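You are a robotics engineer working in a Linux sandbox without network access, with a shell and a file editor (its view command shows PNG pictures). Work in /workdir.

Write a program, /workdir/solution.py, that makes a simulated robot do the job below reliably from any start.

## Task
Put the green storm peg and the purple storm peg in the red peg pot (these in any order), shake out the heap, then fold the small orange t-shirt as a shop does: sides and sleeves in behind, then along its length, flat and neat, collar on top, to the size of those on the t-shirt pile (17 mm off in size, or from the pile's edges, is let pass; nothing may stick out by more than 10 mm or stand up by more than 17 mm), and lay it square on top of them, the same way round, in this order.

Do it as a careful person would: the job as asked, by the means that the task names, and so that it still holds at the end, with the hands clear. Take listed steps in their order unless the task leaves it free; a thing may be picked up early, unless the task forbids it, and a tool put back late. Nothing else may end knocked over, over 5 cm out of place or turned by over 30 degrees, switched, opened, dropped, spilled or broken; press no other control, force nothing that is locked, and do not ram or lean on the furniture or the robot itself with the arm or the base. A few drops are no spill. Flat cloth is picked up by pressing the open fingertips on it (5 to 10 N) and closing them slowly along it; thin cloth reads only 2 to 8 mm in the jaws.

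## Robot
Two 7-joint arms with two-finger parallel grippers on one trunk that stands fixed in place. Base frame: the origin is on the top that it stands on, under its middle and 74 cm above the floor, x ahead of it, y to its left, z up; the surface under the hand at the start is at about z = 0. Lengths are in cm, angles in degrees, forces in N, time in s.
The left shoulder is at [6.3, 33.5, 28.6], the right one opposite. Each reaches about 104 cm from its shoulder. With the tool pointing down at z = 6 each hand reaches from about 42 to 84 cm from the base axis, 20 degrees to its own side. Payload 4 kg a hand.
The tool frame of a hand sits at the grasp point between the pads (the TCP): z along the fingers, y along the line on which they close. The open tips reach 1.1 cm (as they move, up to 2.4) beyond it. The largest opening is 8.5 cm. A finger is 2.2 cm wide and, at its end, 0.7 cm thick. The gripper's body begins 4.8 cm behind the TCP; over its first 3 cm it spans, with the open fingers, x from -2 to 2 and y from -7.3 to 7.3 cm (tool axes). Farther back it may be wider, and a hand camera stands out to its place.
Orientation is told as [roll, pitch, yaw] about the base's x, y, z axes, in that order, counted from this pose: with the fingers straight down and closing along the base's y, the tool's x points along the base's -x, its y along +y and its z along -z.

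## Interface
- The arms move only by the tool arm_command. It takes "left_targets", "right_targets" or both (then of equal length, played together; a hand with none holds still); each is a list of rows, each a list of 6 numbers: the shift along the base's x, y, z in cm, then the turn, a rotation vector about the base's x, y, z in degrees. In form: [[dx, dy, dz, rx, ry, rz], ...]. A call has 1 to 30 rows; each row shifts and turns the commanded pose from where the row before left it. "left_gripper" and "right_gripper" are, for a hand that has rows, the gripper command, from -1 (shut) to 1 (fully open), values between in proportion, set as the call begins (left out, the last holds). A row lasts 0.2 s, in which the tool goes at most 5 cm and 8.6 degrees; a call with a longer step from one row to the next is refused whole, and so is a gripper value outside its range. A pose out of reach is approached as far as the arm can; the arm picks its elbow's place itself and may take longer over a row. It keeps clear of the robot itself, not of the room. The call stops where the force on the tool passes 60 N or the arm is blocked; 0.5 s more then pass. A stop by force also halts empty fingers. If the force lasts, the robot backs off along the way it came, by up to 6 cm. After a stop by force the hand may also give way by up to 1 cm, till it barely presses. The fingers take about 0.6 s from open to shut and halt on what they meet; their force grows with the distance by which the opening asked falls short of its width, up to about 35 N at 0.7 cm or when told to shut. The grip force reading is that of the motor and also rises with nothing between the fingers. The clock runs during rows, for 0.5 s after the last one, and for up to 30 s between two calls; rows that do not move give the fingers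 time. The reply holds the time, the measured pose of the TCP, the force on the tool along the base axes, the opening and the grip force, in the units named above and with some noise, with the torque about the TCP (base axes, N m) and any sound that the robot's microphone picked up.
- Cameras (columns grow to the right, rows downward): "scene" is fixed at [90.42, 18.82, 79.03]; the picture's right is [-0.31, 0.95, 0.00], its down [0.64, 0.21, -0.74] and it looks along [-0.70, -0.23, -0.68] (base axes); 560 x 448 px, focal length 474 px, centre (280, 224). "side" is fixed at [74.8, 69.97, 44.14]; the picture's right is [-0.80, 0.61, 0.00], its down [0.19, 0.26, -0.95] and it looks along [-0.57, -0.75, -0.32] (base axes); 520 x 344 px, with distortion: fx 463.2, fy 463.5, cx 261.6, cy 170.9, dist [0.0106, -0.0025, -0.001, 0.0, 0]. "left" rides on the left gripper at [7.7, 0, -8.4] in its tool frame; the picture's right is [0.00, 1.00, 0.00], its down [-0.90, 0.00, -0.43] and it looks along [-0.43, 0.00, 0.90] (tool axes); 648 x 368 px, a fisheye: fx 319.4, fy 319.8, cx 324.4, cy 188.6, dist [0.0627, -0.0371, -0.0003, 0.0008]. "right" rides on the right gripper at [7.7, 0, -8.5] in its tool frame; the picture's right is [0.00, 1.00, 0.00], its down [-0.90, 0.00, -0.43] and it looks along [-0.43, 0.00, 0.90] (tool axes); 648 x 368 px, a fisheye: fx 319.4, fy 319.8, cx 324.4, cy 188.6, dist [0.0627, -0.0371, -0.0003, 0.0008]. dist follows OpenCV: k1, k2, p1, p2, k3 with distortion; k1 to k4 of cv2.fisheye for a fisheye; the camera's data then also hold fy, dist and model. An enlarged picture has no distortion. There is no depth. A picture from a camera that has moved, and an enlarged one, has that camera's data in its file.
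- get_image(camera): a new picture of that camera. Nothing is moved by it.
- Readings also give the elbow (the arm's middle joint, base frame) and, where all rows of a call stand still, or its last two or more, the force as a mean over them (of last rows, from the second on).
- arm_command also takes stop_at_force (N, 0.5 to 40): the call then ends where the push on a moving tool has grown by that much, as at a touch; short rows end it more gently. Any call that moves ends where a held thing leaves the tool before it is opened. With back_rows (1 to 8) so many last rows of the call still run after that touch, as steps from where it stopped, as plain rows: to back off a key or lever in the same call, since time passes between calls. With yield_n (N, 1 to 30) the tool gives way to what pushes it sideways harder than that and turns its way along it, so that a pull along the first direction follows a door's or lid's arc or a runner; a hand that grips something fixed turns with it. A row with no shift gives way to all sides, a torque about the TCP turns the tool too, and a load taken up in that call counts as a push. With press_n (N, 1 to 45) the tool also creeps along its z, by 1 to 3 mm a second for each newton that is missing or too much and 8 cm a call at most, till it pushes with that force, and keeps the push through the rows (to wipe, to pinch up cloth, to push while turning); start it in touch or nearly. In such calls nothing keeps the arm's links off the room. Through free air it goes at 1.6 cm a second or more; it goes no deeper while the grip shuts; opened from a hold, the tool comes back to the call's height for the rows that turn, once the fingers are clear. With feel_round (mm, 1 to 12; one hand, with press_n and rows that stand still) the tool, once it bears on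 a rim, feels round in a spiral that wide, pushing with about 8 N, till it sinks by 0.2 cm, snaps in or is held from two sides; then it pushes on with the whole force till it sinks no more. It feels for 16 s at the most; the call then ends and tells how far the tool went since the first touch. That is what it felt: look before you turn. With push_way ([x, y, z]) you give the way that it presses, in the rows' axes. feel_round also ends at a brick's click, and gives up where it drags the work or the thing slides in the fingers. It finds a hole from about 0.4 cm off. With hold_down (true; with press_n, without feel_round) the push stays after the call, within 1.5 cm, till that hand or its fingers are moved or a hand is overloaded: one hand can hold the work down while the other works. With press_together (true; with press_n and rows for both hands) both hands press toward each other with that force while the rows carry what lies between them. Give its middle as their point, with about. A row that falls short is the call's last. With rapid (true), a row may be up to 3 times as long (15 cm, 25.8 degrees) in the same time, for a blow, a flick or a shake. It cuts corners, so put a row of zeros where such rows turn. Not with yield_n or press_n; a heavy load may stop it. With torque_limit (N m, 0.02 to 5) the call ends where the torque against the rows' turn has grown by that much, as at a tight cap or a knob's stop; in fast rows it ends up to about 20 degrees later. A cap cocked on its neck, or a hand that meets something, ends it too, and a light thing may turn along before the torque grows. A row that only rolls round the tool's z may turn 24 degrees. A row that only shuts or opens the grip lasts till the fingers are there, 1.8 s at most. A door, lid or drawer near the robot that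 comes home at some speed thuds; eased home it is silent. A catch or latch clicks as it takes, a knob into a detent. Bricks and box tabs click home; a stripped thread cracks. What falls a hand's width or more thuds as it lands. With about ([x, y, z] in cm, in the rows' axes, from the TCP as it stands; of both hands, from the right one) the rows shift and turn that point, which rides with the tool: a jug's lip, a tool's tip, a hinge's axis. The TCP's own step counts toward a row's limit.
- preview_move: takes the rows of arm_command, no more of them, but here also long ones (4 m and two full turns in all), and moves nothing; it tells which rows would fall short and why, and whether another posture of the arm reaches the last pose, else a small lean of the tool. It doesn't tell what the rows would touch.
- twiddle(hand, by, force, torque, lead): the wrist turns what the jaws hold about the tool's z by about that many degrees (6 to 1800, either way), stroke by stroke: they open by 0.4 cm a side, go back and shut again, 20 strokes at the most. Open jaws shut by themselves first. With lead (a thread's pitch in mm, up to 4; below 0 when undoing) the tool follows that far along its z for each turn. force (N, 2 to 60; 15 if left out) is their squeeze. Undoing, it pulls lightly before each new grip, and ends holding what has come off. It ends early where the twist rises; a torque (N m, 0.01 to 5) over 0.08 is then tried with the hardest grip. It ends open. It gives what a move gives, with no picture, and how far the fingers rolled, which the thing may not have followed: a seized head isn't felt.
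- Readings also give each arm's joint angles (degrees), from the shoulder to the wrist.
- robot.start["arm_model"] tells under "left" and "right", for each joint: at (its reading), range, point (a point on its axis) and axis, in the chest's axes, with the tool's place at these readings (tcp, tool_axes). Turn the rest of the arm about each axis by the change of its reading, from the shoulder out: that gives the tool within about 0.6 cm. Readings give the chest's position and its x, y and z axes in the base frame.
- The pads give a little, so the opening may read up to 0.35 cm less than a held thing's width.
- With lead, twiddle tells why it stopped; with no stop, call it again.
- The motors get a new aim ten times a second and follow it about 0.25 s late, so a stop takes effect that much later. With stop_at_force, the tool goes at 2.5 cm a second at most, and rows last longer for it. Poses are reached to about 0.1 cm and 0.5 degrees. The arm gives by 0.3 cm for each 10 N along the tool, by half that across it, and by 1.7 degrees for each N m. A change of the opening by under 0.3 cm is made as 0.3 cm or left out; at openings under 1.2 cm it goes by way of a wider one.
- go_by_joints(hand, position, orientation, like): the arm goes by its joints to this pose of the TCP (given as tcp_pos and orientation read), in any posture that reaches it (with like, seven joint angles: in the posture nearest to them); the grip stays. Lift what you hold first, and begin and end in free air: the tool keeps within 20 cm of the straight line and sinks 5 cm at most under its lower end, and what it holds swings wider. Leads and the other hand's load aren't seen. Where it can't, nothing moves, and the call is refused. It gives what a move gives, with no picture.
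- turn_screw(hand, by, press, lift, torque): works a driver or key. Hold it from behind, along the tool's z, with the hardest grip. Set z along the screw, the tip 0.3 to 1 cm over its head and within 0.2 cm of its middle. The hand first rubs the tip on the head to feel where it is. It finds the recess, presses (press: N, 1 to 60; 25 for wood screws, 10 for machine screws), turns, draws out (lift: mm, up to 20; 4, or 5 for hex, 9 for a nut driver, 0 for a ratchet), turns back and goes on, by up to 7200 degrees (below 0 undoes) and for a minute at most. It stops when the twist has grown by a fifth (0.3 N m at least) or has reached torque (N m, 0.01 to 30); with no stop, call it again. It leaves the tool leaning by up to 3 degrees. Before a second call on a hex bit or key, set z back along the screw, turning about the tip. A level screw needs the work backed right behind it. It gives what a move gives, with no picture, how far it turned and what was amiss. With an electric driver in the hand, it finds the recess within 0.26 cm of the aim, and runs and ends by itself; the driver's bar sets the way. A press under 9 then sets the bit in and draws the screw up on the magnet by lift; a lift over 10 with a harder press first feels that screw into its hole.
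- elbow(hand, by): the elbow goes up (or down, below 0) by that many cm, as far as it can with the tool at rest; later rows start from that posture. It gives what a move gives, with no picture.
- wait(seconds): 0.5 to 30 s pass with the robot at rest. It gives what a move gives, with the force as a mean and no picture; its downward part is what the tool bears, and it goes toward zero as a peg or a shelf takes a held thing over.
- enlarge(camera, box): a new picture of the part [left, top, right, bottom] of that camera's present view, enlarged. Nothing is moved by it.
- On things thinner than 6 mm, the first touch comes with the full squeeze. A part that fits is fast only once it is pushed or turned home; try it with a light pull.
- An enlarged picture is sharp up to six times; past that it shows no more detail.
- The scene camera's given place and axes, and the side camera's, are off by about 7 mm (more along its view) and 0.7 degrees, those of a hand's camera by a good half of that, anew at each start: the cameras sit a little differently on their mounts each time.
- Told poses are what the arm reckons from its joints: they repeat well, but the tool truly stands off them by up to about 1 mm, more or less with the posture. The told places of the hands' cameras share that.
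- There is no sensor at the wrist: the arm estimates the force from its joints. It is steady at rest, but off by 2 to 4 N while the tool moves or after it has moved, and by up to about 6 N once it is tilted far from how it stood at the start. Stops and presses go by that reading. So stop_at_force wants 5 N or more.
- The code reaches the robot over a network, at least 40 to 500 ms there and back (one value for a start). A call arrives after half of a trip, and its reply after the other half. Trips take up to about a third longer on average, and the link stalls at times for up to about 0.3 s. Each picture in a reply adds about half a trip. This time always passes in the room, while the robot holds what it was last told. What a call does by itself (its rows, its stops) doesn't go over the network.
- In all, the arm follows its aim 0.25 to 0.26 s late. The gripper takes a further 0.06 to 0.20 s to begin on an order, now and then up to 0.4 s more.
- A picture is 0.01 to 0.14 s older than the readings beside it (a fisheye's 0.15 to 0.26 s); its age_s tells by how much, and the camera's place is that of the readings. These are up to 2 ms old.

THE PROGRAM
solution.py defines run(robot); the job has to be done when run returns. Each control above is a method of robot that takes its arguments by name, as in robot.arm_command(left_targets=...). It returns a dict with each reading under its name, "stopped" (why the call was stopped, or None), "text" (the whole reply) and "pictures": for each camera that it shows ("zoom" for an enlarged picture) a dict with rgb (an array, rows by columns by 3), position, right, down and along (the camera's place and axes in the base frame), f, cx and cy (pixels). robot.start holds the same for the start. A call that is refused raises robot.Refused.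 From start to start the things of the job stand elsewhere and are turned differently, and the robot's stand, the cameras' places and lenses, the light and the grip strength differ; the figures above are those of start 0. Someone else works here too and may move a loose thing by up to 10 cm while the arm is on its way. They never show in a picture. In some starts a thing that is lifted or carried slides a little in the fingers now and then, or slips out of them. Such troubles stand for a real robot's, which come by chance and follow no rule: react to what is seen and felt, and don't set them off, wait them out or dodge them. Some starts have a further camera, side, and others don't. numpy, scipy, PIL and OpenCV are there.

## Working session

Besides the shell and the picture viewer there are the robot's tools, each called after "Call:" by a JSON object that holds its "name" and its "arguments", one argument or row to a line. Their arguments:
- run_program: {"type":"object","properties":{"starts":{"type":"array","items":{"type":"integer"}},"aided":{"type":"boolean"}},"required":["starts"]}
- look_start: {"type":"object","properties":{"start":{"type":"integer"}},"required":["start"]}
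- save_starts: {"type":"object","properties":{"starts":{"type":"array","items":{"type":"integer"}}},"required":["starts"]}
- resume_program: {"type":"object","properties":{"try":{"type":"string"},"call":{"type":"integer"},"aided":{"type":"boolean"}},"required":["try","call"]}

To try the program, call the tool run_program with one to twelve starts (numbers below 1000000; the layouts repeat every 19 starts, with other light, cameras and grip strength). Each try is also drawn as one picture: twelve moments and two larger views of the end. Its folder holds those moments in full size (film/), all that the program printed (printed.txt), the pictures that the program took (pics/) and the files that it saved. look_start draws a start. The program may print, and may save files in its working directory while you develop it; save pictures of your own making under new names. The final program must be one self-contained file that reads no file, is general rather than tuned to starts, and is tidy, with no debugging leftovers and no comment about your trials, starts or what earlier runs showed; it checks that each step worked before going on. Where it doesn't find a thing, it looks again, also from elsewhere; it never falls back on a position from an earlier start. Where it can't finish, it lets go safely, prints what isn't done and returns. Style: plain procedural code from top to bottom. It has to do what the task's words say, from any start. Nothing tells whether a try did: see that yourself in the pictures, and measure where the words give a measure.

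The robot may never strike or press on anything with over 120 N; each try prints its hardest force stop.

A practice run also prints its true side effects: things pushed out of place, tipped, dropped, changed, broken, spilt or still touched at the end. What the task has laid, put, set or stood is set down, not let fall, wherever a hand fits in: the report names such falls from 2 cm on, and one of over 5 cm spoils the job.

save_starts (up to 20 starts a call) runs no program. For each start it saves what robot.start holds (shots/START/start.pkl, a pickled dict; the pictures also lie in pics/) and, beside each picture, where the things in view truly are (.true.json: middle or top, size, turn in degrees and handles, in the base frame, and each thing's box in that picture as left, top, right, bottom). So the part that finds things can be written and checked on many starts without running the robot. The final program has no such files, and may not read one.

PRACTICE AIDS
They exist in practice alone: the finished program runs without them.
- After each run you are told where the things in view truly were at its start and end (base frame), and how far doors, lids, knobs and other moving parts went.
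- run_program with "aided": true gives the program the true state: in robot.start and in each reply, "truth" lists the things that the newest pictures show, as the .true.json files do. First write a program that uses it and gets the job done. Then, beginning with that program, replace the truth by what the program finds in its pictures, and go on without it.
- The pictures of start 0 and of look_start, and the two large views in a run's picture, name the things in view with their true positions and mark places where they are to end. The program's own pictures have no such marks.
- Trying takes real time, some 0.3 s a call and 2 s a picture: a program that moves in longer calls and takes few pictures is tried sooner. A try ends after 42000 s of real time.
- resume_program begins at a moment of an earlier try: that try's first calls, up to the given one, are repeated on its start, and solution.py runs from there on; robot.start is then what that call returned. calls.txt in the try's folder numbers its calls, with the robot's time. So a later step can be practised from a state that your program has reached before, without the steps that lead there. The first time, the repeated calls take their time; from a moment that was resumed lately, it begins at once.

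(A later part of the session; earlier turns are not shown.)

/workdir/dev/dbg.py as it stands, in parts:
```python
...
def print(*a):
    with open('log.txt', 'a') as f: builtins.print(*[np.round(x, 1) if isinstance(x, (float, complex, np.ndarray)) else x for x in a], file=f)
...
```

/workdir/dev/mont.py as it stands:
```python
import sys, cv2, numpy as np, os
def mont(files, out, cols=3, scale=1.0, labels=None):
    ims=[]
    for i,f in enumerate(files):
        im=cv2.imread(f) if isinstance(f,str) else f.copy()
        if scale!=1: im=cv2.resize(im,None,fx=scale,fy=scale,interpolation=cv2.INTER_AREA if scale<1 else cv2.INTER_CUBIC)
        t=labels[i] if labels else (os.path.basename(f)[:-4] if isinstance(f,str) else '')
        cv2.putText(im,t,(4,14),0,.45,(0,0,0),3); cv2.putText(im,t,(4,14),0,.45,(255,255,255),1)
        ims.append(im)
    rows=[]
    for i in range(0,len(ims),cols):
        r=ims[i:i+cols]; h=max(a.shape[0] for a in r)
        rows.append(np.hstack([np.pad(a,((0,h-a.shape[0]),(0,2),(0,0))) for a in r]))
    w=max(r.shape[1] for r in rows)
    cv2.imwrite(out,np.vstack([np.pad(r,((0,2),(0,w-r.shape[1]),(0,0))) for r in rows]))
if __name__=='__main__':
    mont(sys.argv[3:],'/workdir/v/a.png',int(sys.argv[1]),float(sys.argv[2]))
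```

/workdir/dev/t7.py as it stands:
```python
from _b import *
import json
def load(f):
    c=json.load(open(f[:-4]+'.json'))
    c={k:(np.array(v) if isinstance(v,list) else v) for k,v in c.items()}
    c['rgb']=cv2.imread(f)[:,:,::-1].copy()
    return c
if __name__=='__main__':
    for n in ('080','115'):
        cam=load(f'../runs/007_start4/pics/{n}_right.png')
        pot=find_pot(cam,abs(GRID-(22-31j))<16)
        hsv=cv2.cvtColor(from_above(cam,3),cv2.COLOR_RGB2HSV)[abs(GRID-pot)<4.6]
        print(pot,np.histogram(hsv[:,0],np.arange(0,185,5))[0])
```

```bash
cd /workdir/dev; cat p3_pegs.py; cat sm.py lg.py vw.py
```

```text
# ---------------------------------------------------------------- looking round

def glance(robot, goals):
    """Bring empty hands to rest at these poses, and unwind an arm whose joints have wandered."""
    move(robot, {h: [p, p, p] for h, p in goals.items()}, {h: OPEN for h in goals}, step=8, twist=15, rapid=True)
    for hand, goal in goals.items():
        if not arrived({hand: goal}) or np.abs(readings[hand + "_joint angles"][:5:2]).max() > 95:
            swing_to(robot, hand, within_reach(hand, goal))


def survey(robot):
    swing_to(robot, "left", pose(40 + 35j, 38, 150))
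    swing_to(robot, "right", pose(40 - 25j, 38, 210))
    views = []
    for left, right in ((pose(35 + 45j, 30, 110, 10j), pose(32 - 22j, 30, 260, -10j)),
                        (pose(45 + 35j, 33, 220, 10), pose(45 - 5j, 33, 130)),
                        (pose(40 + 12j, 30, 90, -5j), pose(42 - 30j, 36, 170, -12)),
                        (pose(32 + 22j, 48, 180, 14), pose(32 - 15j, 48, 180, 14))):
        glance(robot, {"left": left, "right": right})
        views += [(h, picture(robot, h)) for h in HANDS]
    calibrate(views)
    table["edge"] = max(find_table_edge(remounted(cam, mounts[h])) for h, cam in views[-2:])


def take_stock(robot, needed, pegs=()):
    """Find things on the table with both hands' cameras; what both see in the same place is not on the floor."""
    things = {"pile": (find_pile, YELLOW, PILE_TOP), "pot": (find_pot, RED, POT_RIM)}
    things.update({name: (partial(find_peg, name), colour, 1.5) for name, colour in PEGS.items()})
    wanted = [*needed, *pegs]
    for name in wanted:
        table.pop(name, None)
    for shift in (0, 6 - 14j, 4 + 14j, -4 - 6j):
        glance(robot, {"left": pose(32 + 22j + shift, 48, 180, 14), "right": pose(32 - 15j + shift, 48, 180, 14)})
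        cams = [picture(robot, h) for h in HANDS]
        for name in wanted:
            finder, colour, z = things[name]
            both = np.logical_and(*[grown(coloured(from_above(cam, z), colour), 1.5) for cam in cams]) & around(0, np.inf)
            if name in PEGS and "pile" in table:
                both &= ~around(table["pile"][0], 20)
            for cam in sorted(cams, key=lambda cam: -abs(GRID[both] - spot(cam["position"])).sum()):
                found = finder(cam, grown(both, 3))
                if found is not None:
                    table[name] = found
        if all(name in table for name in wanted):
            return
    for name in needed:
        if name not in table:
            raise Setback(f"the {name} was not found")


def around(point, radius=16):
    return (abs(GRID - point) < radius) & (GRID.real < table["edge"] + 2)


def let_go(robot):
    """Set down what the hands hold, where they are, and lift them clear."""
    for hand in HANDS:
        if (holds_peg(hand) or 0.05 < readings[hand + "_grip_width"] < 0.8) and around(spot(pose_of(hand)), 1).any():
            move(robot, {hand: [raised(pose_of(hand), 0.8 - pose_of(hand)[2])]}, step=1, stop_at_force=8)
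    grip(robot, HANDS, 2.5)
    move(robot, {h: [raised(pose_of(h), max(0, 16 - pose_of(h)[2]))] for h in HANDS}, step=3)


# ---------------------------------------------------------------- pegs

def holds_peg(hand):
    return 1.2 < readings[hand + "_grip_width"] < 2.3


def over_pot(hand, z):
    """The pose that reaches the pot's floor, raised to this height."""
    return raised(within_reach(hand, pose(table["pot"], 0, easy_yaw(hand, table["pot"]))), z)


def peg_in_pot(robot, hand, name):
    pot = table["pot"]
    glance(robot, {hand: pose(pot - 3 * unit(pot - SHOULDER[hand]), 26, easy_yaw(hand, pot))})
    cam = picture(robot, hand)
    pot = find_pot(cam, around(pot))
    return pot is not None and area(coloured(from_above(cam, 3), PEGS[name]) & around(pot, POT_RADIUS - 0.5)) > 2


def way_to_room(cam, name, peg, along):
    """Which way the peg has to go for the jaws to fit round it; 0 if they do."""
    other = next(colour for key, colour in PEGS.items() if key != name)
    near = (GRID[coloured(from_above(cam, 1.5), other)] - peg) / along
    near = near[(abs(near.real) < 1.4) & (abs(near.imag) < 2.6)]
    if len(near) > 0.3 * PX ** 2:
        return -1j * along * np.sign(near.imag.mean())
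    return unit(peg - table["pot"]) * (abs(peg + np.array([4.5j, -4.5j]) * along - table["pot"]).min() < POT_RADIUS)


def slide_peg(robot, hand, peg, way):
    yaw = yaws_for(hand, [peg], [1j * way])[0]
    move(robot, {hand: [pose(peg, 12, yaw), pose(peg, 2.6, yaw)]}, {hand: 0}, step=[4, 2])
    grip(robot, [hand], 0, 2, press_n=6)
    move(robot, {hand: [pose(peg + 2.5 * way, pose_of(hand)[2], yaw)]}, step=0.5, press_n=6)
    move(robot, {hand: [raised(pose_of(hand), 10)]}, step=3)


def take_peg(robot, hand, name):
    peg, along, _ = table[name]
    yaw = yaws_for(hand, [peg], [1j * along])[0]
    for height in (20, 14, 14, 14, 14, 14):
        # The hand leans as it will have to in the pot, so that the peg comes down level.
        lean = spot(over_pot(hand, 0)[4:]) * turn(yaw - over_pot(hand, 0)[3])
        move(robot, {hand: [pose(peg, height, yaw, lean)] * 3}, {hand: 3.4})
        cam = picture(robot, hand)
        found = find_peg(name, cam, around(peg))
        if found is None:
            break
        before, (peg, along, _) = peg, found
        yaw += wrap(2 * (np.angle(along, deg=True) - yaw)) / 2
        if height > 14 or abs(peg - before) > 1.5:
            continue
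        way = way_to_room(cam, name, peg, along)
        if way:
            slide_peg(robot, hand, peg, way)
            continue
        at_peg = pose(peg, 0.7 + 1.1 * np.sin(np.radians(abs(lean))), yaw, lean)
        move(robot, {hand: [raised(at_peg, 5)]})
        move(robot, {hand: [at_peg]}, step=1, stop_at_force=8)
        if pose_of(hand)[2] < 1.9:
            grip(robot, [hand], 1.0)
        if move(robot, {hand: [raised(at_peg, 9)] * 3}, step=3) and holds_peg(hand):
            return
    raise Setback(f"the {name} peg is not in the jaws")


def put_peg(robot, hand):
    """From beside the pot, where it is in plain view, carry the peg over its rim and set it down."""
    beside = pose_of(hand)
    for _ in range(3):
        pot = find_pot(picture(robot, hand), around(table["pot"]))
        if pot is not None:
            table["pot"] = pot
            if not (holds_peg(hand) and move(robot, {hand: [over_pot(hand, 9), over_pot(hand, 7.5)]}, step=3)):
                raise Setback("a peg was lost on the way")
            move(robot, {hand: [over_pot(hand, 2.1)]}, step=0.5, stop_at_force=7)
            red = coloured(picture(robot, hand)["rgb"], RED)
            sides = [half.mean() for half in np.array_split(red, 2, axis=1)]
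            if pose_of(hand)[2] < 4.3 and min(sides) > 0.04:
                grip(robot, [hand], 2.5)
                move(robot, {hand: [over_pot(hand, 10)]}, step=3)
                return
            move(robot, {hand: [over_pot(hand, 9), beside]}, step=3)
        beside = pose(table["pot"] + 15, beside[2] + 6, yaws_for(hand, [table["pot"] + 15], [1])[0])
        move(robot, {hand: [beside] * 3}, step=3)
    raise Setback("the pot was not found with the peg in hand")


def pot_pegs(robot):
    """Returns the pegs that are still out of the pot."""
    left = list(PEGS)
    for _ in range(7):
        try:
            take_stock(robot, ("pile", "pot"), left)
            away = {name: abs(table[name][0] - table["pot"]) if name in table else 0 for name in left}
            name = max(left, key=away.get)
            hand = "right" if table["pot"].imag < 10 else "left"
            if away[name] > POT_RADIUS - 1:
                glance(robot, {OTHER[hand]: pose(36 + 36j * SIDE[OTHER[hand]], 40, 180)})
                take_peg(robot, hand, name)
                put_peg(robot, hand)
            if peg_in_pot(robot, hand, name):
                left.remove(name)
        except Setback as trouble:
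            print(trouble)
            let_go(robot)
        if not left:
            break
    return left

"""summary of a run's log: notes, setbacks, stops"""
import sys,re,glob
for d in sys.argv[1:]:
  for f in sorted(glob.glob(f'/workdir/runs/{d}*/log.txt')):
    print('####',f.split('/')[-2]); last=''; on=False
    for l in open(f):
        l=l.rstrip()
        if l.startswith('left out'): on=True
        if re.match(r'\d+ ',l):
            last=l.split()[0]
            if on and ('reach' in l or ('stopped' in l and 'shake_out/move' not in l)): print('  !',re.sub(r' F\[[^]]*\]| real \d+','',l)[:330])
        elif not l.startswith(("{'edge","  ")): print(last,l[:200])
import sys,re
d,lo,hi=sys.argv[1],int(sys.argv[2]),int(sys.argv[3]); n=0
for l in open(f'/workdir/runs/{d}/log.txt'):
    m=re.match(r'(\d+) ',l)
    if m: n=int(m[1])
    if lo<=n<=hi and '/snap ' not in l and 'glance' not in l:
        l=re.sub(r' real \d+| t [\d.]+','',l.rstrip()); l=re.sub(r'stopped in.*?(got|one)\b','STOP',l); l=re.sub(r'^(\d+) (\w+/)*(\w+/\w+)',r'\1 \3',l)
        if len(sys.argv)<5: l=re.sub(r' q\[[^]]*\]','',l)
        print(re.sub(' +',' ',l).replace(', ',',')[:240])
"""vw.py run_start pattern [cols scale] : montage of a run's pictures whose log line matches; hand pictures are redrawn from above"""
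import sys,re,glob,json,os
from _b import *
from mont import mont
from t7 import load
def pics(d):
    d='/workdir/runs/'+d
    fs=sorted(f for f in glob.glob(d+'/pics/*.png') if not os.path.basename(f).startswith('000'))
    ls=[l for l in open(d+'/log.txt') if re.match(r'\d+ \S*\s(left|right|scene|side)\b',l)]
    assert len(fs)==len(ls),(len(fs),len(ls))
    return [(int(l.split()[0]),l,f) for l,f in zip(ls,fs)]
def above(f,z=0.3,y=(-28,44),x=(6,64)):
    v=from_above(load(f),z)
    v=v[int((x[0]+4)*PX):int((x[1]+4)*PX),int((y[0]+62)*PX):int((y[1]+62)*PX)]
    return np.ascontiguousarray(v[::-1,::-1,::-1])
if __name__=='__main__':
    cols,scale=int(sys.argv[1]),float(sys.argv[2]); ims=[];labels=[]
    for spec in sys.argv[3:]:
        d,pat,*rng=spec.split(':'); lo,hi=map(int,rng[0].split('-')) if rng else (0,9999)
        for d in sorted(os.path.basename(p) for p in glob.glob('/workdir/runs/'+d)):
          for n,l,f in pics(d):
            if lo<=n<=hi and re.search(pat,l):
                if 'zoom' in f or 'scene' in f:
                    im=cv2.imread(f); im=cv2.resize(im,(int(im.shape[1]*290/im.shape[0]*scale),int(290*scale)),interpolation=cv2.INTER_AREA)
                else: im=cv2.resize(above(f),None,fx=scale,fy=scale)
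                ims.append(im); labels.append(f'{d[9:]}:{n}')
    mont(ims,'/workdir/v/a.png',cols,1,labels)
```

```bash
cd /workdir/dev; ls ../runs; python3 vw.py 6 1.0 '009_start*:^\d+ look/picture'; python3 sm.py 009 | head -120
```

```text
002_start0
003_start0
003_start13
003_start2
003_start5
004_start0
004_start1
004_start10
004_start11
004_start15
004_start18
004_start2
004_start3
004_start5
004_start6
004_start7
004_start9
005_start0
005_start1
005_start2
005_start3
005_start7
005_start9
006_start0
006_start10
006_start13
006_start15
006_start4
006_start6
007_start0
007_start10
007_start13
007_start15
007_start4
007_start6
008_start0
008_start10
008_start13
008_start15
008_start4
008_start6
009_start104
009_start34
009_start38
009_start6
009_start70
009_start94
#### 009_start104
 {'walk': 44, 'across': 0, 'lean': 40, 'slack': 1.5, 'hem': 2, 'bite': 4}
54 left out []
86 span 46.7 35.4
92 neck (14.5+15.7j) 179.8 18.8
92 SETBACK the shirt's neck does not show
  ! 101 shake_out/take_tip/pinch/grip t 163.6 stopped in row 2 (right hand): the held thing left the tool; the commanded pose is now the measured one  R[19.8,-18.7,1.3,163.9,-7,-7.3] w0.0 q[-100,-40,-125,140,-53,38,3]
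101 SETBACK a pinch missed the cloth
131 span 43.5 28.9
138 neck (36.7+15.5j) 26.1 7.3
138 left tip 56 k 44 (22.9+31.3j) -119.7 [150.3 115. ]
138 right tip 56 k 44 (40.7-5j) 173.1 [263.1 245. ]
149 pulls (20.2+15.2j) (14.5+17.8j) (20.7-9.1j) (14.5-7.4j)
156 fit (54.5+5.8j) 0.5 area 1400.3 miss [0.5 1.1 1.7 2.1]
  ! 162 fold_over/release/release/move t 296.8  ['left hand out of reach, approached as far as the arm can: row 5 (row 5: the arm would meet the other arm; short by 1.0 cm and 0.0 degrees)'] L[13.4,0.5,3.7,90.3,-5.1,-16.4] w3.04 q[110,40,63,143,92,-48,-66] R[39.4,7.4,4.6,270.8,0.3,-39.9] w3.01 q[62,74,-1,35,19,106,28]
  ! 163 look/look/glance/move t 299.9  ['left hand out of reach, approached as far as the arm can: row 7 (row 7: joint 6, 7 at its end (1 is at the shoulder); short by 3.1 cm and 6.0 degrees)'] L[26.3,4.9,46.9,174.3,13.1,-1.3] w8.5 q[116,43,135,76,139,-118,-175] R[35.9,-32.9,42,179.8,0.1,0.2] w8.5 q[26,-3,25,84,1,98,-1]
165 fit (54.1+4.9j) -1.1 area 1016.2 miss [0.3 1.  2.  2.5]
165 right side [7.5 8.3]
  ! 166 drag/come_down/move t 301.5  ["left hand out of reach, approached as far as the arm can: row 1 (row 1: the arm would meet the robot's body; short by 3.8 cm and 1.0 degrees)"] L[25.7,4.6,44.5,173.6,12.2,-1.3] w1.99 q[117,45,135,80,139,-116,-174] R[37.5,-27.5,36.7,179.6,-0.2,-0.2] w1.96 q[30,0,20,91,0,89,-10]
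166 SETBACK a place on the shirt is out of reach
  ! 167 let_go/move t 302.3  ["left hand out of reach, approached as far as the arm can: row 1 (row 1: the arm would meet the robot's body; short by 1.0 cm and 0.0 degrees)"] L[25.7,4.6,44.5,173.6,12.2,-1.3] w1.99 q[117,45,135,80,139,-116,-174]
  ! 168 let_go/move t 303.1  ["left hand out of reach, approached as far as the arm can: row 1 (row 1: the arm would meet the robot's body; short by 1.0 cm and 0.0 degrees)"] L[25.7,4.6,44.5,173.6,12.2,-1.3] w1.99 q[117,45,135,80,139,-116,-174]
#### 009_start34
 {'walk': 44, 'across': 1, 'lean': 0, 'slack': 2.5, 'hem': 2, 'bite': 6}
54 left out []
86 span 41.5 30.3
92 neck (43+1.9j) -28.0 12.9
92 left tip 57 k 44 (46.2+22.7j) -176.2 [ 93.8 115. ]
92 right tip 54 k 44 (26.7-11.1j) 120.8 [210.8 245. ]
103 pulls (26+26.5j) (17.8+25.5j) (26.9+2.2j) (17.8+0.3j)
110 fit (58.5+12.2j) 0.2 area 1470.4 miss [0.3 0.7 1.2 1.7]
119 fit (58.1+11.9j) 3.2 area 1153.6 miss [0.6 1.4 2.6 3. ]
119 right side [9.3 8.3]
127 fit (57.7+0.4j) 3.2 area 1171.1 miss [0.9 2.5 4.2 4.9]
127 right side [9.1 6.4]
136 sides [11.5 13.1] [8.3 5.2]
136 strip (35.5+2.7j) -2.3 43.3 21.7
139 SETBACK a pinch missed the cloth
#### 009_start38
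 {'walk': 52, 'across': 0, 'lean': 40, 'slack': 1.5, 'hem': 2, 'bite': 4}
69 left out []
101 span 44.6 32.0
107 neck (36.5-3.2j) -33.6 16.4
107 SETBACK the shirt's neck does not show
137 span 44.2 35.7
143 neck (36.7-2.1j) -37.7 20.7
143 SETBACK the shirt's neck does not show
173 span 51.7 40.3
179 neck (37.7-3.4j) -41.6 10.7
179 left tip 57 k 52 (46.1+20j) 168.8 [ 78.8 115. ]
179 right tip 42 k 37 (23.3-13.2j) 101.1 [191.1 245. ]
190 pulls (26.7+18.8j) (17.6+14.3j) (24.2-6.4j) (17.6-10.9j)
198 fit (57.5+2j) 0.3 area 1346.1 miss [0.6 1.3 4.6 6.4]
201 SETBACK a pinch missed the cloth
#### 009_start6
 {'walk': 52, 'across': 0, 'lean': 0, 'slack': 2.5, 'hem': 2, 'bite': 5}
62 left out []
94 span 40.7 35.6
100 neck (37.3+8.7j) -3.7 21.3
100 SETBACK the shirt's neck does not show
130 span 41.5 34.6
137 neck (14.3+9.4j) 178.8 19.2
137 SETBACK the shirt's neck does not show
167 span 48.0 34.5
174 neck (27.3+19.8j) 45.4 23.6
174 SETBACK the shirt's neck does not show
179 pulls (19.4+24j) (14.5+12.8j) (17-15.8j) (14.5-12.4j)
187 fit (40-0.8j) 0.7 area 635.5 miss [ 6.1 12.5 16.1 17.9]
190 SETBACK a pinch missed the cloth
#### 009_start70
 {'walk': 44, 'across': 1, 'lean': 30, 'slack': 2.0, 'hem': 2, 'bite': 5}
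54 left out []
86 span 40.8 31.4
92 neck (30.9-6.1j) -48.0 14.1
92 SETBACK the shirt's neck does not show
122 span 47.2 39.1
128 neck (38+4.5j) -26.2 13.6
128 left tip 36 k 31 (42.7+19.2j) 172.8 [ 82.8 115. ]
128 right tip 64 k 44 (24-9.9j) 116.0 [206. 245.]
139 pulls (21.5+20.7j) (14.5+22.2j) (17.4-4.4j) (14.5-3j)
146 fit (55.6+4.5j) -5.8 area 1439.4 miss [0.3 0.6 1.3 1.7]
156 fit (55.5+4.4j) 1.5 area 1143.8 miss [0.6 2.9 4.6 5.4]
156 right side [8.8 5.3]
163 fit (54.8+0.6j) 0.7 area 1158.6 miss [0.8 3.2 5.1 5.8]
163 right side [9.1 5. ]
173 sides [10.4 14. ] [9.1 3.8]
173 strip (32.3+3.3j) -6.5 43.3 21.2
176 SETBACK a pinch missed the cloth
  ! 180 glance/move t 337.3 stopped in row 3 (left hand): the arm was blocked (arm near the robot's body); the commanded pose is now the measured one  L[15.2,25,21,224,-2.5,5.5] w8.51 q[39,-17,-5,135,1,68,-88] R[18.9,-4.7,23.4,127.1,-0.1,0.1] w8.51 q[-53,-14,-103,111,-15,67,-97]
#### 009_start94
 {'walk': 52, 'across': 1, 'lean': 30, 'slack': 2.0, 'hem': 2, 'bite': 6}
54 left out []
86 span 42.6 39.0
92 neck (37.7-4.6j) -34.7 18.9
92 SETBACK the shirt's neck does not show
122 span 42.0 35.5
128 neck (35.4+22.4j) 46.1 20.2
128 SETBACK the shirt's neck does not show
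158 span 42.6 34.6
165 neck (52.1+2.3j) -6.6 18.5
165 SETBACK the shirt's neck does not show
170 pulls (24+22.4j) (17.4+14.8j) (24.8-17.4j) (17.4-10.4j)
177 fit (49.5+1.1j) -1.5 area 898.9 miss [ 2.9  7.2 10.8 12.6]
180 SETBACK a pinch missed the clothTraceback (most recent call last):
  File "/workdir/dev/vw.py", line 27, in <module>
    mont(ims,'/workdir/v/a.png',cols,1,labels)
    ~~~~^^^^^^^^^^^^^^^^^^^^^^^^^^^^^^^^^^^^^^
  File "/workdir/dev/mont.py", line 14, in mont
    w=max(r.shape[1] for r in rows)
ValueError: max() iterable argument is empty
```

View /workdir/v/a.png

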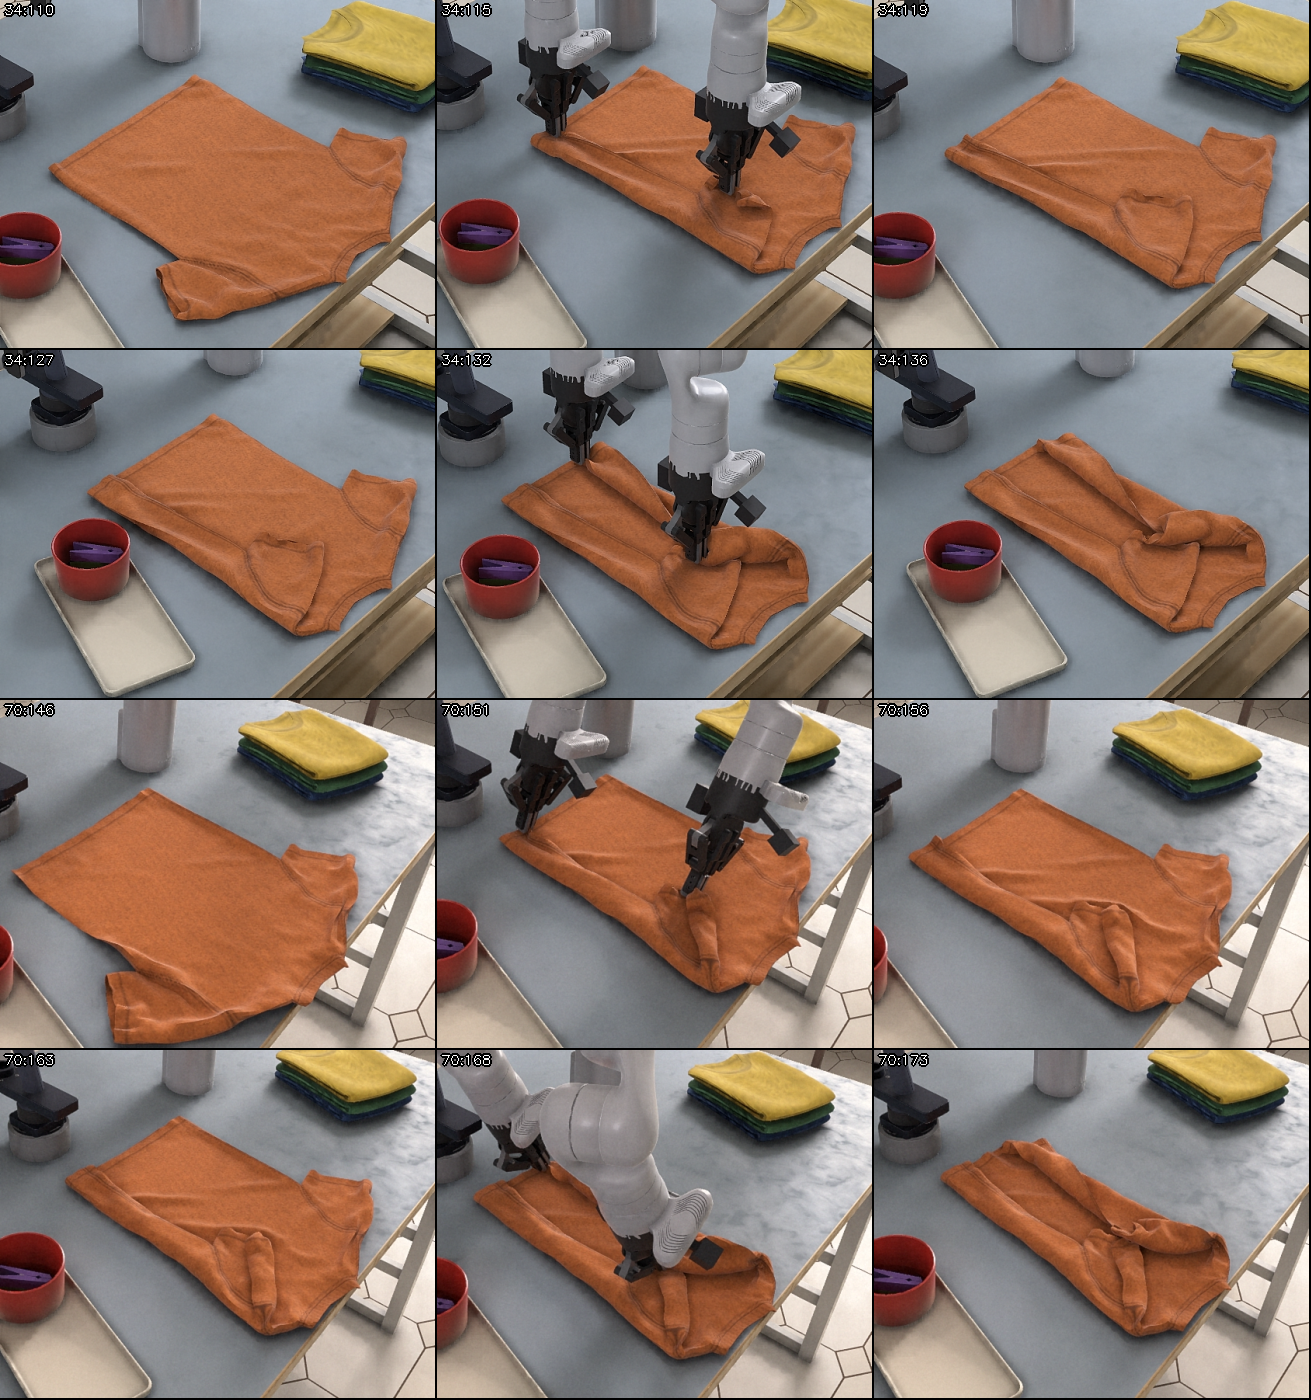

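```bash
cd /workdir/dev; python3 vw.py 4 1.0 '009_start6:look/snap:90-176' '009_start94:look/snap:90-168' '009_start38:look/snap:90-180' '009_start70:look/snap:90-130' '009_start104:look/snap:90-140' '009_start34:look/snap:90-95'
```

```text
(no output)
```

View /workdir/v/a.png

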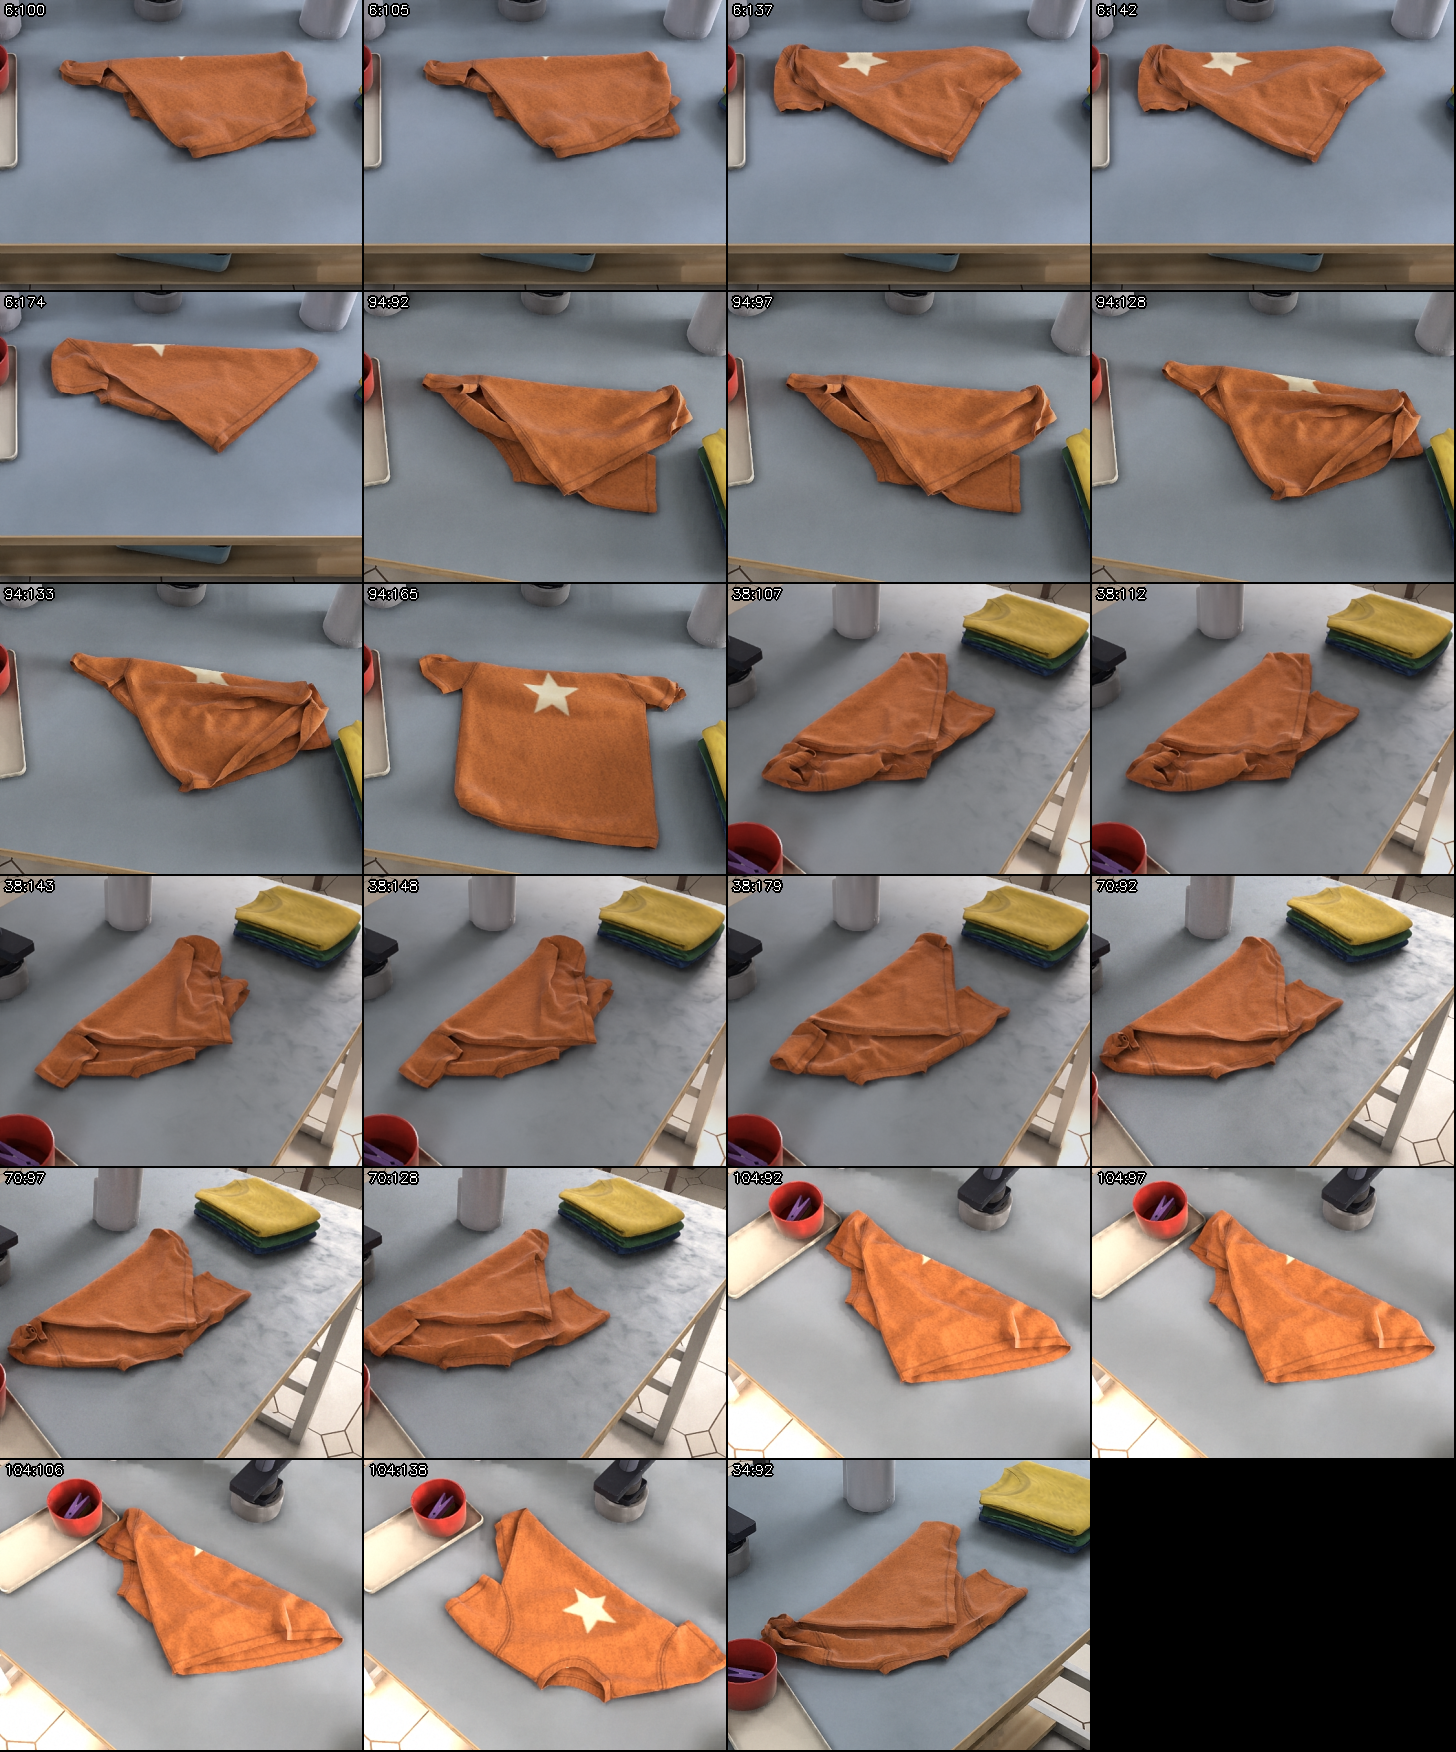

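```bash
cd /workdir/dev; grep -E '^(10|20|30|40|53|60|70|80|89|100|107|116|124|133|139) ' ../runs/009_start34/log.txt | cut -c1-70; ls ../runs/005_start0/pics | head -40; python3 lg.py 009_start34 56 110 | cut -c1-200
```

```text
10 survey/picture left own [[36.0, 8.5, 0.2], [36.6, 3.0, 0.1], [26.6,
20 pot_pegs/take_peg/picture right own [[36.0, 8.5, 0.2], [36.6, 3.0, 
30 pot_pegs/put_peg/picture right own [[36.0, 8.5, 0.2], [36.6, 3.0, 0
40 pot_pegs/take_peg/picture right own [[36.0, 8.5, 0.2], [36.6, 3.0, 
53 pot_pegs/peg_in_pot/glance/move t 73.0 real 98   R[25,-21.7,25.9,21
60 look/look/picture left own [[36.0, 8.5, 0.2], [36.6, 3.0, 0.1], [26
70 take_tip/pinch/come_down/grip t 98.8 real 270   L[43.8,21.2,0.6,166
80 shake_out/carry/move t 125.5 real 546   L[33.4,26.9,36,179.9,14.1,0
89 shake_out/release/release/move t 143.8 real 730   L[24.9,33.7,16,17
100 lay_out/release/release/move t 168.4 real 876   L[56.9,31,13.5,115
107 pull_straight/drag/move t 180.6 real 914   L[17.8,25.4,12.8,180.2,
116 fold_over/release/release/move t 198.6 real 1058   L[16.7,7.4,13.3
124 look/look/glance/move t 210.5 real 1107   L[32.3,0,49.8,180,13.7,-
133 fold_over/release/release/move t 233.4 real 1286   L[42.3,0.5,13.3
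139 fold_hem/pinch/grip t 243.4 real 1324   L[15.4,11.8,0.4,247.5,-1.6
000_left.json
000_left.png
000_right.json
000_right.png
000_scene.json
000_scene.png
000_side.json
000_side.png
006_right.json
006_right.png
007_left.json
007_left.png
010_left.json
010_left.png
011_right.json
011_right.png
014_left.json
014_left.png
015_right.json
015_right.png
017_left.json
017_left.png
027_left.json
027_left.png
037_right.json
037_right.png
045_left.json
045_left.png
056_scene.json
056_scene.png
061_left.json
061_left.png
069_scene.json
069_scene.png
074_left.json
074_left.png
082_scene.json
082_scene.png
087_left.json
087_left.png
56 take_stock/picture left own [[36.0,8.5,0.2],[36.6,3.0,0.1],[26.6,-2.2,0.1],[44.3,7.4,0.1]] neck [34.1,-7.2,0.4] open 0.2 top 9.8
57 take_stock/picture right own [[36.0,8.5,0.2],[36.6,3.0,0.1],[26.6,-2.2,0.1],[44.3,7.4,0.1]] neck [34.1,-7.2,0.4] open 0.2 top 9.8
58 find_room/picture right own [[36.0,8.5,0.2],[36.6,3.0,0.1],[26.6,-2.2,0.1],[44.3,7.4,0.1]] neck [34.1,-7.2,0.4] open 0.2 top 9.8
{'edge': np.float64(58.3),'green': ((43.15924835205078-25.4173583984375j),np.complex128(0.18428926058753448+0.9828720508957918j),6.63438606262207),'purple': ((37.58000183105469-23.34000015258789j),np.
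 0.1965203 ]),'right': array([ 0.01655701,0.32342268,-1.06541329,-0.021382 ,-0.2257198 ,
 -0.52130537])}
60 look/picture left own [[36.0,8.5,0.2],[36.6,3.0,0.1],[26.6,-2.2,0.1],[44.3,7.4,0.1]] neck [34.1,-7.2,0.4] open 0.2 top 9.8
63 come_down/move R[43.9,9.4,0.7,313,-0.1,-0.2] w4.0 F[0,-2,4]
64 come_down/grip R[43.9,9.4,0.6,313,-0.1,-0.1] w4.0 F[1,-2,6]
65 pinch/grip R[43.9,9.4,0.8,313.1,-0.1,-0.1] w0.26 F[1,-2,6]
66 carry/move L[33.9,54.9,36,179.9,-0.2,-0.1] w8.51 F[0,-2,1] R[41.1,30.9,57.8,180,6,51.2] w0.26 F[2,1,-2]
67 carry/move L[33.2,26.8,36,180.3,14.2,0.2] w8.51 F[1,1,1] R[41.4,-8.6,12.9,179.9,0.5,35.1] w0.26 F[3,1,-2]
68 shake_out/picture left own [[43.3,1.9,0.2],[50.0,17.1,0.2],[41.9,20.7,0.1],[40.6,-10.7,10.7]] neck [35.7,2.6,0.2] open 0.3 top 13.9
69 come_down/move L[43.8,21.1,0.6,166.6,-0.2,0.1] w4.06 F[-3,2,3]
70 come_down/grip L[43.8,21.2,0.6,166.6,0,0.1] w4.06 F[-3,3,2]
71 pinch/grip L[43.8,21.1,0.7,166.5,0.2,-0.1] w0.35 F[1,1,6]
72 carry/move L[41.2,-5,57.8,179.7,-0.3,-39.6] w0.35 F[-1,1,-1] R[34,-29.1,36,179.8,-0.4,-0.1] w8.48 F[1,0,0]
73 carry/move L[41.4,-5,58,180.2,0.1,-40.1] w0.35 F[-2,-1,-1]
74 carry/move L[41.4,34.2,13,179.9,0.2,-35.2] w0.35 F[-2,0,2] R[33.3,-1.3,36,180.1,14.1,0.0] w8.48 F[1,0,0]
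75 shake_out/picture right own [[48.0,17.3,0.2],[44.3,37.3,8.0],[39.9,35.7,11.5],[39.9,1.8,0.1]] neck [43.7,23.4,0.1] open 0.3 top 14.6
76 come_down/move R[42,1.3,0.6,194.9,0.2,0.1] w4.0 F[1,-1,2]
77 come_down/grip R[42,1.3,0.5,194.9,0.2,0.1] w4.0 F[0,-1,5]
78 pinch/grip R[42.1,1.4,0.6,195,0.3,0.2] w0.35 F[1,0,7]
79 carry/move L[34,54.9,36,180.2,-0.1,-0.2] w8.51 F[2,-1,0] R[41.2,30.7,57.6,180,6.2,51.0] w0.35 F[3,1,-3]
80 carry/move L[33.4,26.9,36,179.9,14.1,0.3] w8.51 F[1,0,0] R[41.4,-8.5,13,180.1,-0.1,35.2] w0.35 F[2,1,0]
81 shake_out/picture left own [[40.5,1.6,0.1],[50.3,18.5,0.2],[42.6,20.0,0.1],[40.8,-9.2,11.7]] neck [39.7,0.9,0.5] open 0.3 top 14.4
82 come_down/move L[47.6,19.8,0.6,162.5,-0.2,0.2] w3.97 F[0,2,2]
83 come_down/grip L[47.6,19.8,0.4,162.5,-0.1,0.1] w3.97 F[-1,2,4]
84 pinch/grip L[47.6,19.8,0.4,162.5,-0,-0.1] w0.35 F[-2,0,7]
85 carry/move L[49.3,28.1,32.8,179.8,-0.3,-24.7] w0.32 F[-1,1,0] R[49.2,-2.3,33,180.1,-0,25.3] w0.35 F[1,0,-2]
86 shake_out/move STOP L[49.2,34.6,32.9,180.1,0.2,-25.2] w0.32 F[-2,-4,1] R[49.2,-8.9,33,180.3,-0.1,25.1] w0.35 F[2,2,-1]
span 41.5 30.3
87 carry/move L[24.8,33.7,4,179.9,-11.3,-0.2] w0.32 F[0,-1,3] R[24.7,-7.9,4,179.6,0.2,-0.1] w0.35 F[1,1,0]
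89 release/move L[24.9,33.7,16,179.9,-11.1,-0.2] w3.52 F[0,2,-1] R[24.8,-7.8,16,179.6,0.1,-0.1] w3.55 F[1,-1,0]
91 look/picture left own [[41.9,13.6,0.6],[25.7,34.8,0.2],[45.9,27.7,0.7],[22.3,-11.0,1.4]] neck [42.9,2.5,0.7] open 0.6 top 5.0
neck (43+1.9j) -28.0 12.9
left tip 57 k 44 (46.2+22.7j) -176.2 [ 93.8 115. ]
right tip 54 k 44 (26.7-11.1j) 120.8 [210.8 245. ]
93 come_down/move L[45,22.6,0.5,94.1,-0,0.2] w3.97 F[-1,1,3] R[26.3,-9.8,1.5,210.8,1,-1.1] w4.13 F[0,2,26]
94 come_down/grip L[44.9,22.6,0.4,94.1,-0,0.1] w3.97 F[1,-1,1] R[26.3,-10,1.6,210.8,0.7,-0.8] w4.13 F[0,1,12]
95 pinch/grip L[45,22.6,0.3,94.2,0,0.0] w0.29 F[-2,-2,7] R[26.2,-10,0.6,210.8,-0.1,0.1] w0.26 F[2,0,6]
96 carry/move L[33.9,31,43.7,114.8,-0.1,-19.6] w0.29 F[-3,-2,0] R[34,-5.2,43.8,244.7,-0,19.9] w0.26 F[1,0,0]
97 carry/move L[24,31,42,115.1,0.1,-20.3] w0.29 F[2,0,0] R[23.9,-5.2,41.9,245.2,0.2,20.2] w0.26 F[3,0,0]
98 carry/move L[56.9,31,1.5,115,0,0.0] w0.29 F[0,1,2] R[56.9,-5.2,1.6,245,-0.1,-0.0] w0.26 F[0,1,1]
100 release/move L[56.9,31,13.5,115,0,0.0] w3.49 F[-2,0,0] R[56.9,-5.3,13.5,245,-0.1,-0.0] w3.52 F[2,-1,1]
102 look/picture left own [[23.7,-0.6,1.4],[22.9,29.9,0.7],[57.3,36.1,0.8],[55.0,-9.4,0.1]] neck [59.0,14.7,0.8] open 0.8 top 3.9
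pulls (26+26.5j) (17.8+25.5j) (26.9+2.2j) (17.8+0.3j)
104 come_down/move L[26,26.5,0.9,180.1,-7.7,2.7] w1.95 F[-2,0,2] R[27,2.3,0.6,180,-0.3,0.2] w2.05 F[0,1,1]
105 come_down/grip L[26,26.5,0.7,180.1,-7.7,2.7] w1.95 F[-1,0,2] R[27,2.3,0.3,180,-0.2,0.2] w2.05 F[0,1,6]
106 drag/move L[17.8,25.5,0.9,180.2,-18.3,9.5] w1.95 F[-1,0,1] R[17.9,0.4,0.4,180.1,-0,0.3] w2.05 F[3,0,6]
107 drag/move L[17.8,25.4,12.8,180.2,-18.6,9.5] w1.95 F[-2,1,0] R[17.8,0.3,12.1,180.1,-0.2,0.3] w2.05 F[1,-1,0]
109 look/picture left own [[15.0,-2.8,0.9],[14.9,28.9,0.6],[48.7,35.6,1.0],[48.5,-11.8,0.8]] neck [56.8,12.0,0.5] open 1.0 top 2.0
fit (58.5+12.2j) 0.2 area 1470.4 miss [0.3 0.7 1.2 1.7]
```

```bash
cd /workdir/dev; python3 - <<'E'
import glob,cv2
from mont import mont
ims=[];labels=[]
for d in sorted(glob.glob('../runs/005_start*')):
    fs=sorted(glob.glob(d+'/pics/*_scene.png')+glob.glob(d+'/pics/*zoom*.png'))
    print(d,[f.split('/')[-1] for f in fs])
    for f in fs[-3:]:
        im=cv2.imread(f); ims.append(im[40:360,80:520]); labels.append(d[-6:]+f.split('/')[-1][:3])
mont(ims,'/workdir/v/a.png',3,1,labels)
E
```

```text
../runs/005_start0 ['000_scene.png', '056_scene.png', '069_scene.png', '082_scene.png', '088_zoom.png']
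../runs/005_start1 ['000_scene.png', '056_scene.png', '069_scene.png', '082_scene.png', '088_zoom.png']
../runs/005_start2 ['000_scene.png', '056_scene.png', '069_scene.png', '082_scene.png', '088_zoom.png']
../runs/005_start3 ['000_scene.png', '054_scene.png', '067_scene.png', '080_scene.png', '086_zoom.png']
../runs/005_start7 ['000_scene.png', '056_scene.png', '069_scene.png']
../runs/005_start9 ['000_scene.png', '056_scene.png', '069_scene.png', '082_scene.png', '088_zoom.png']
```

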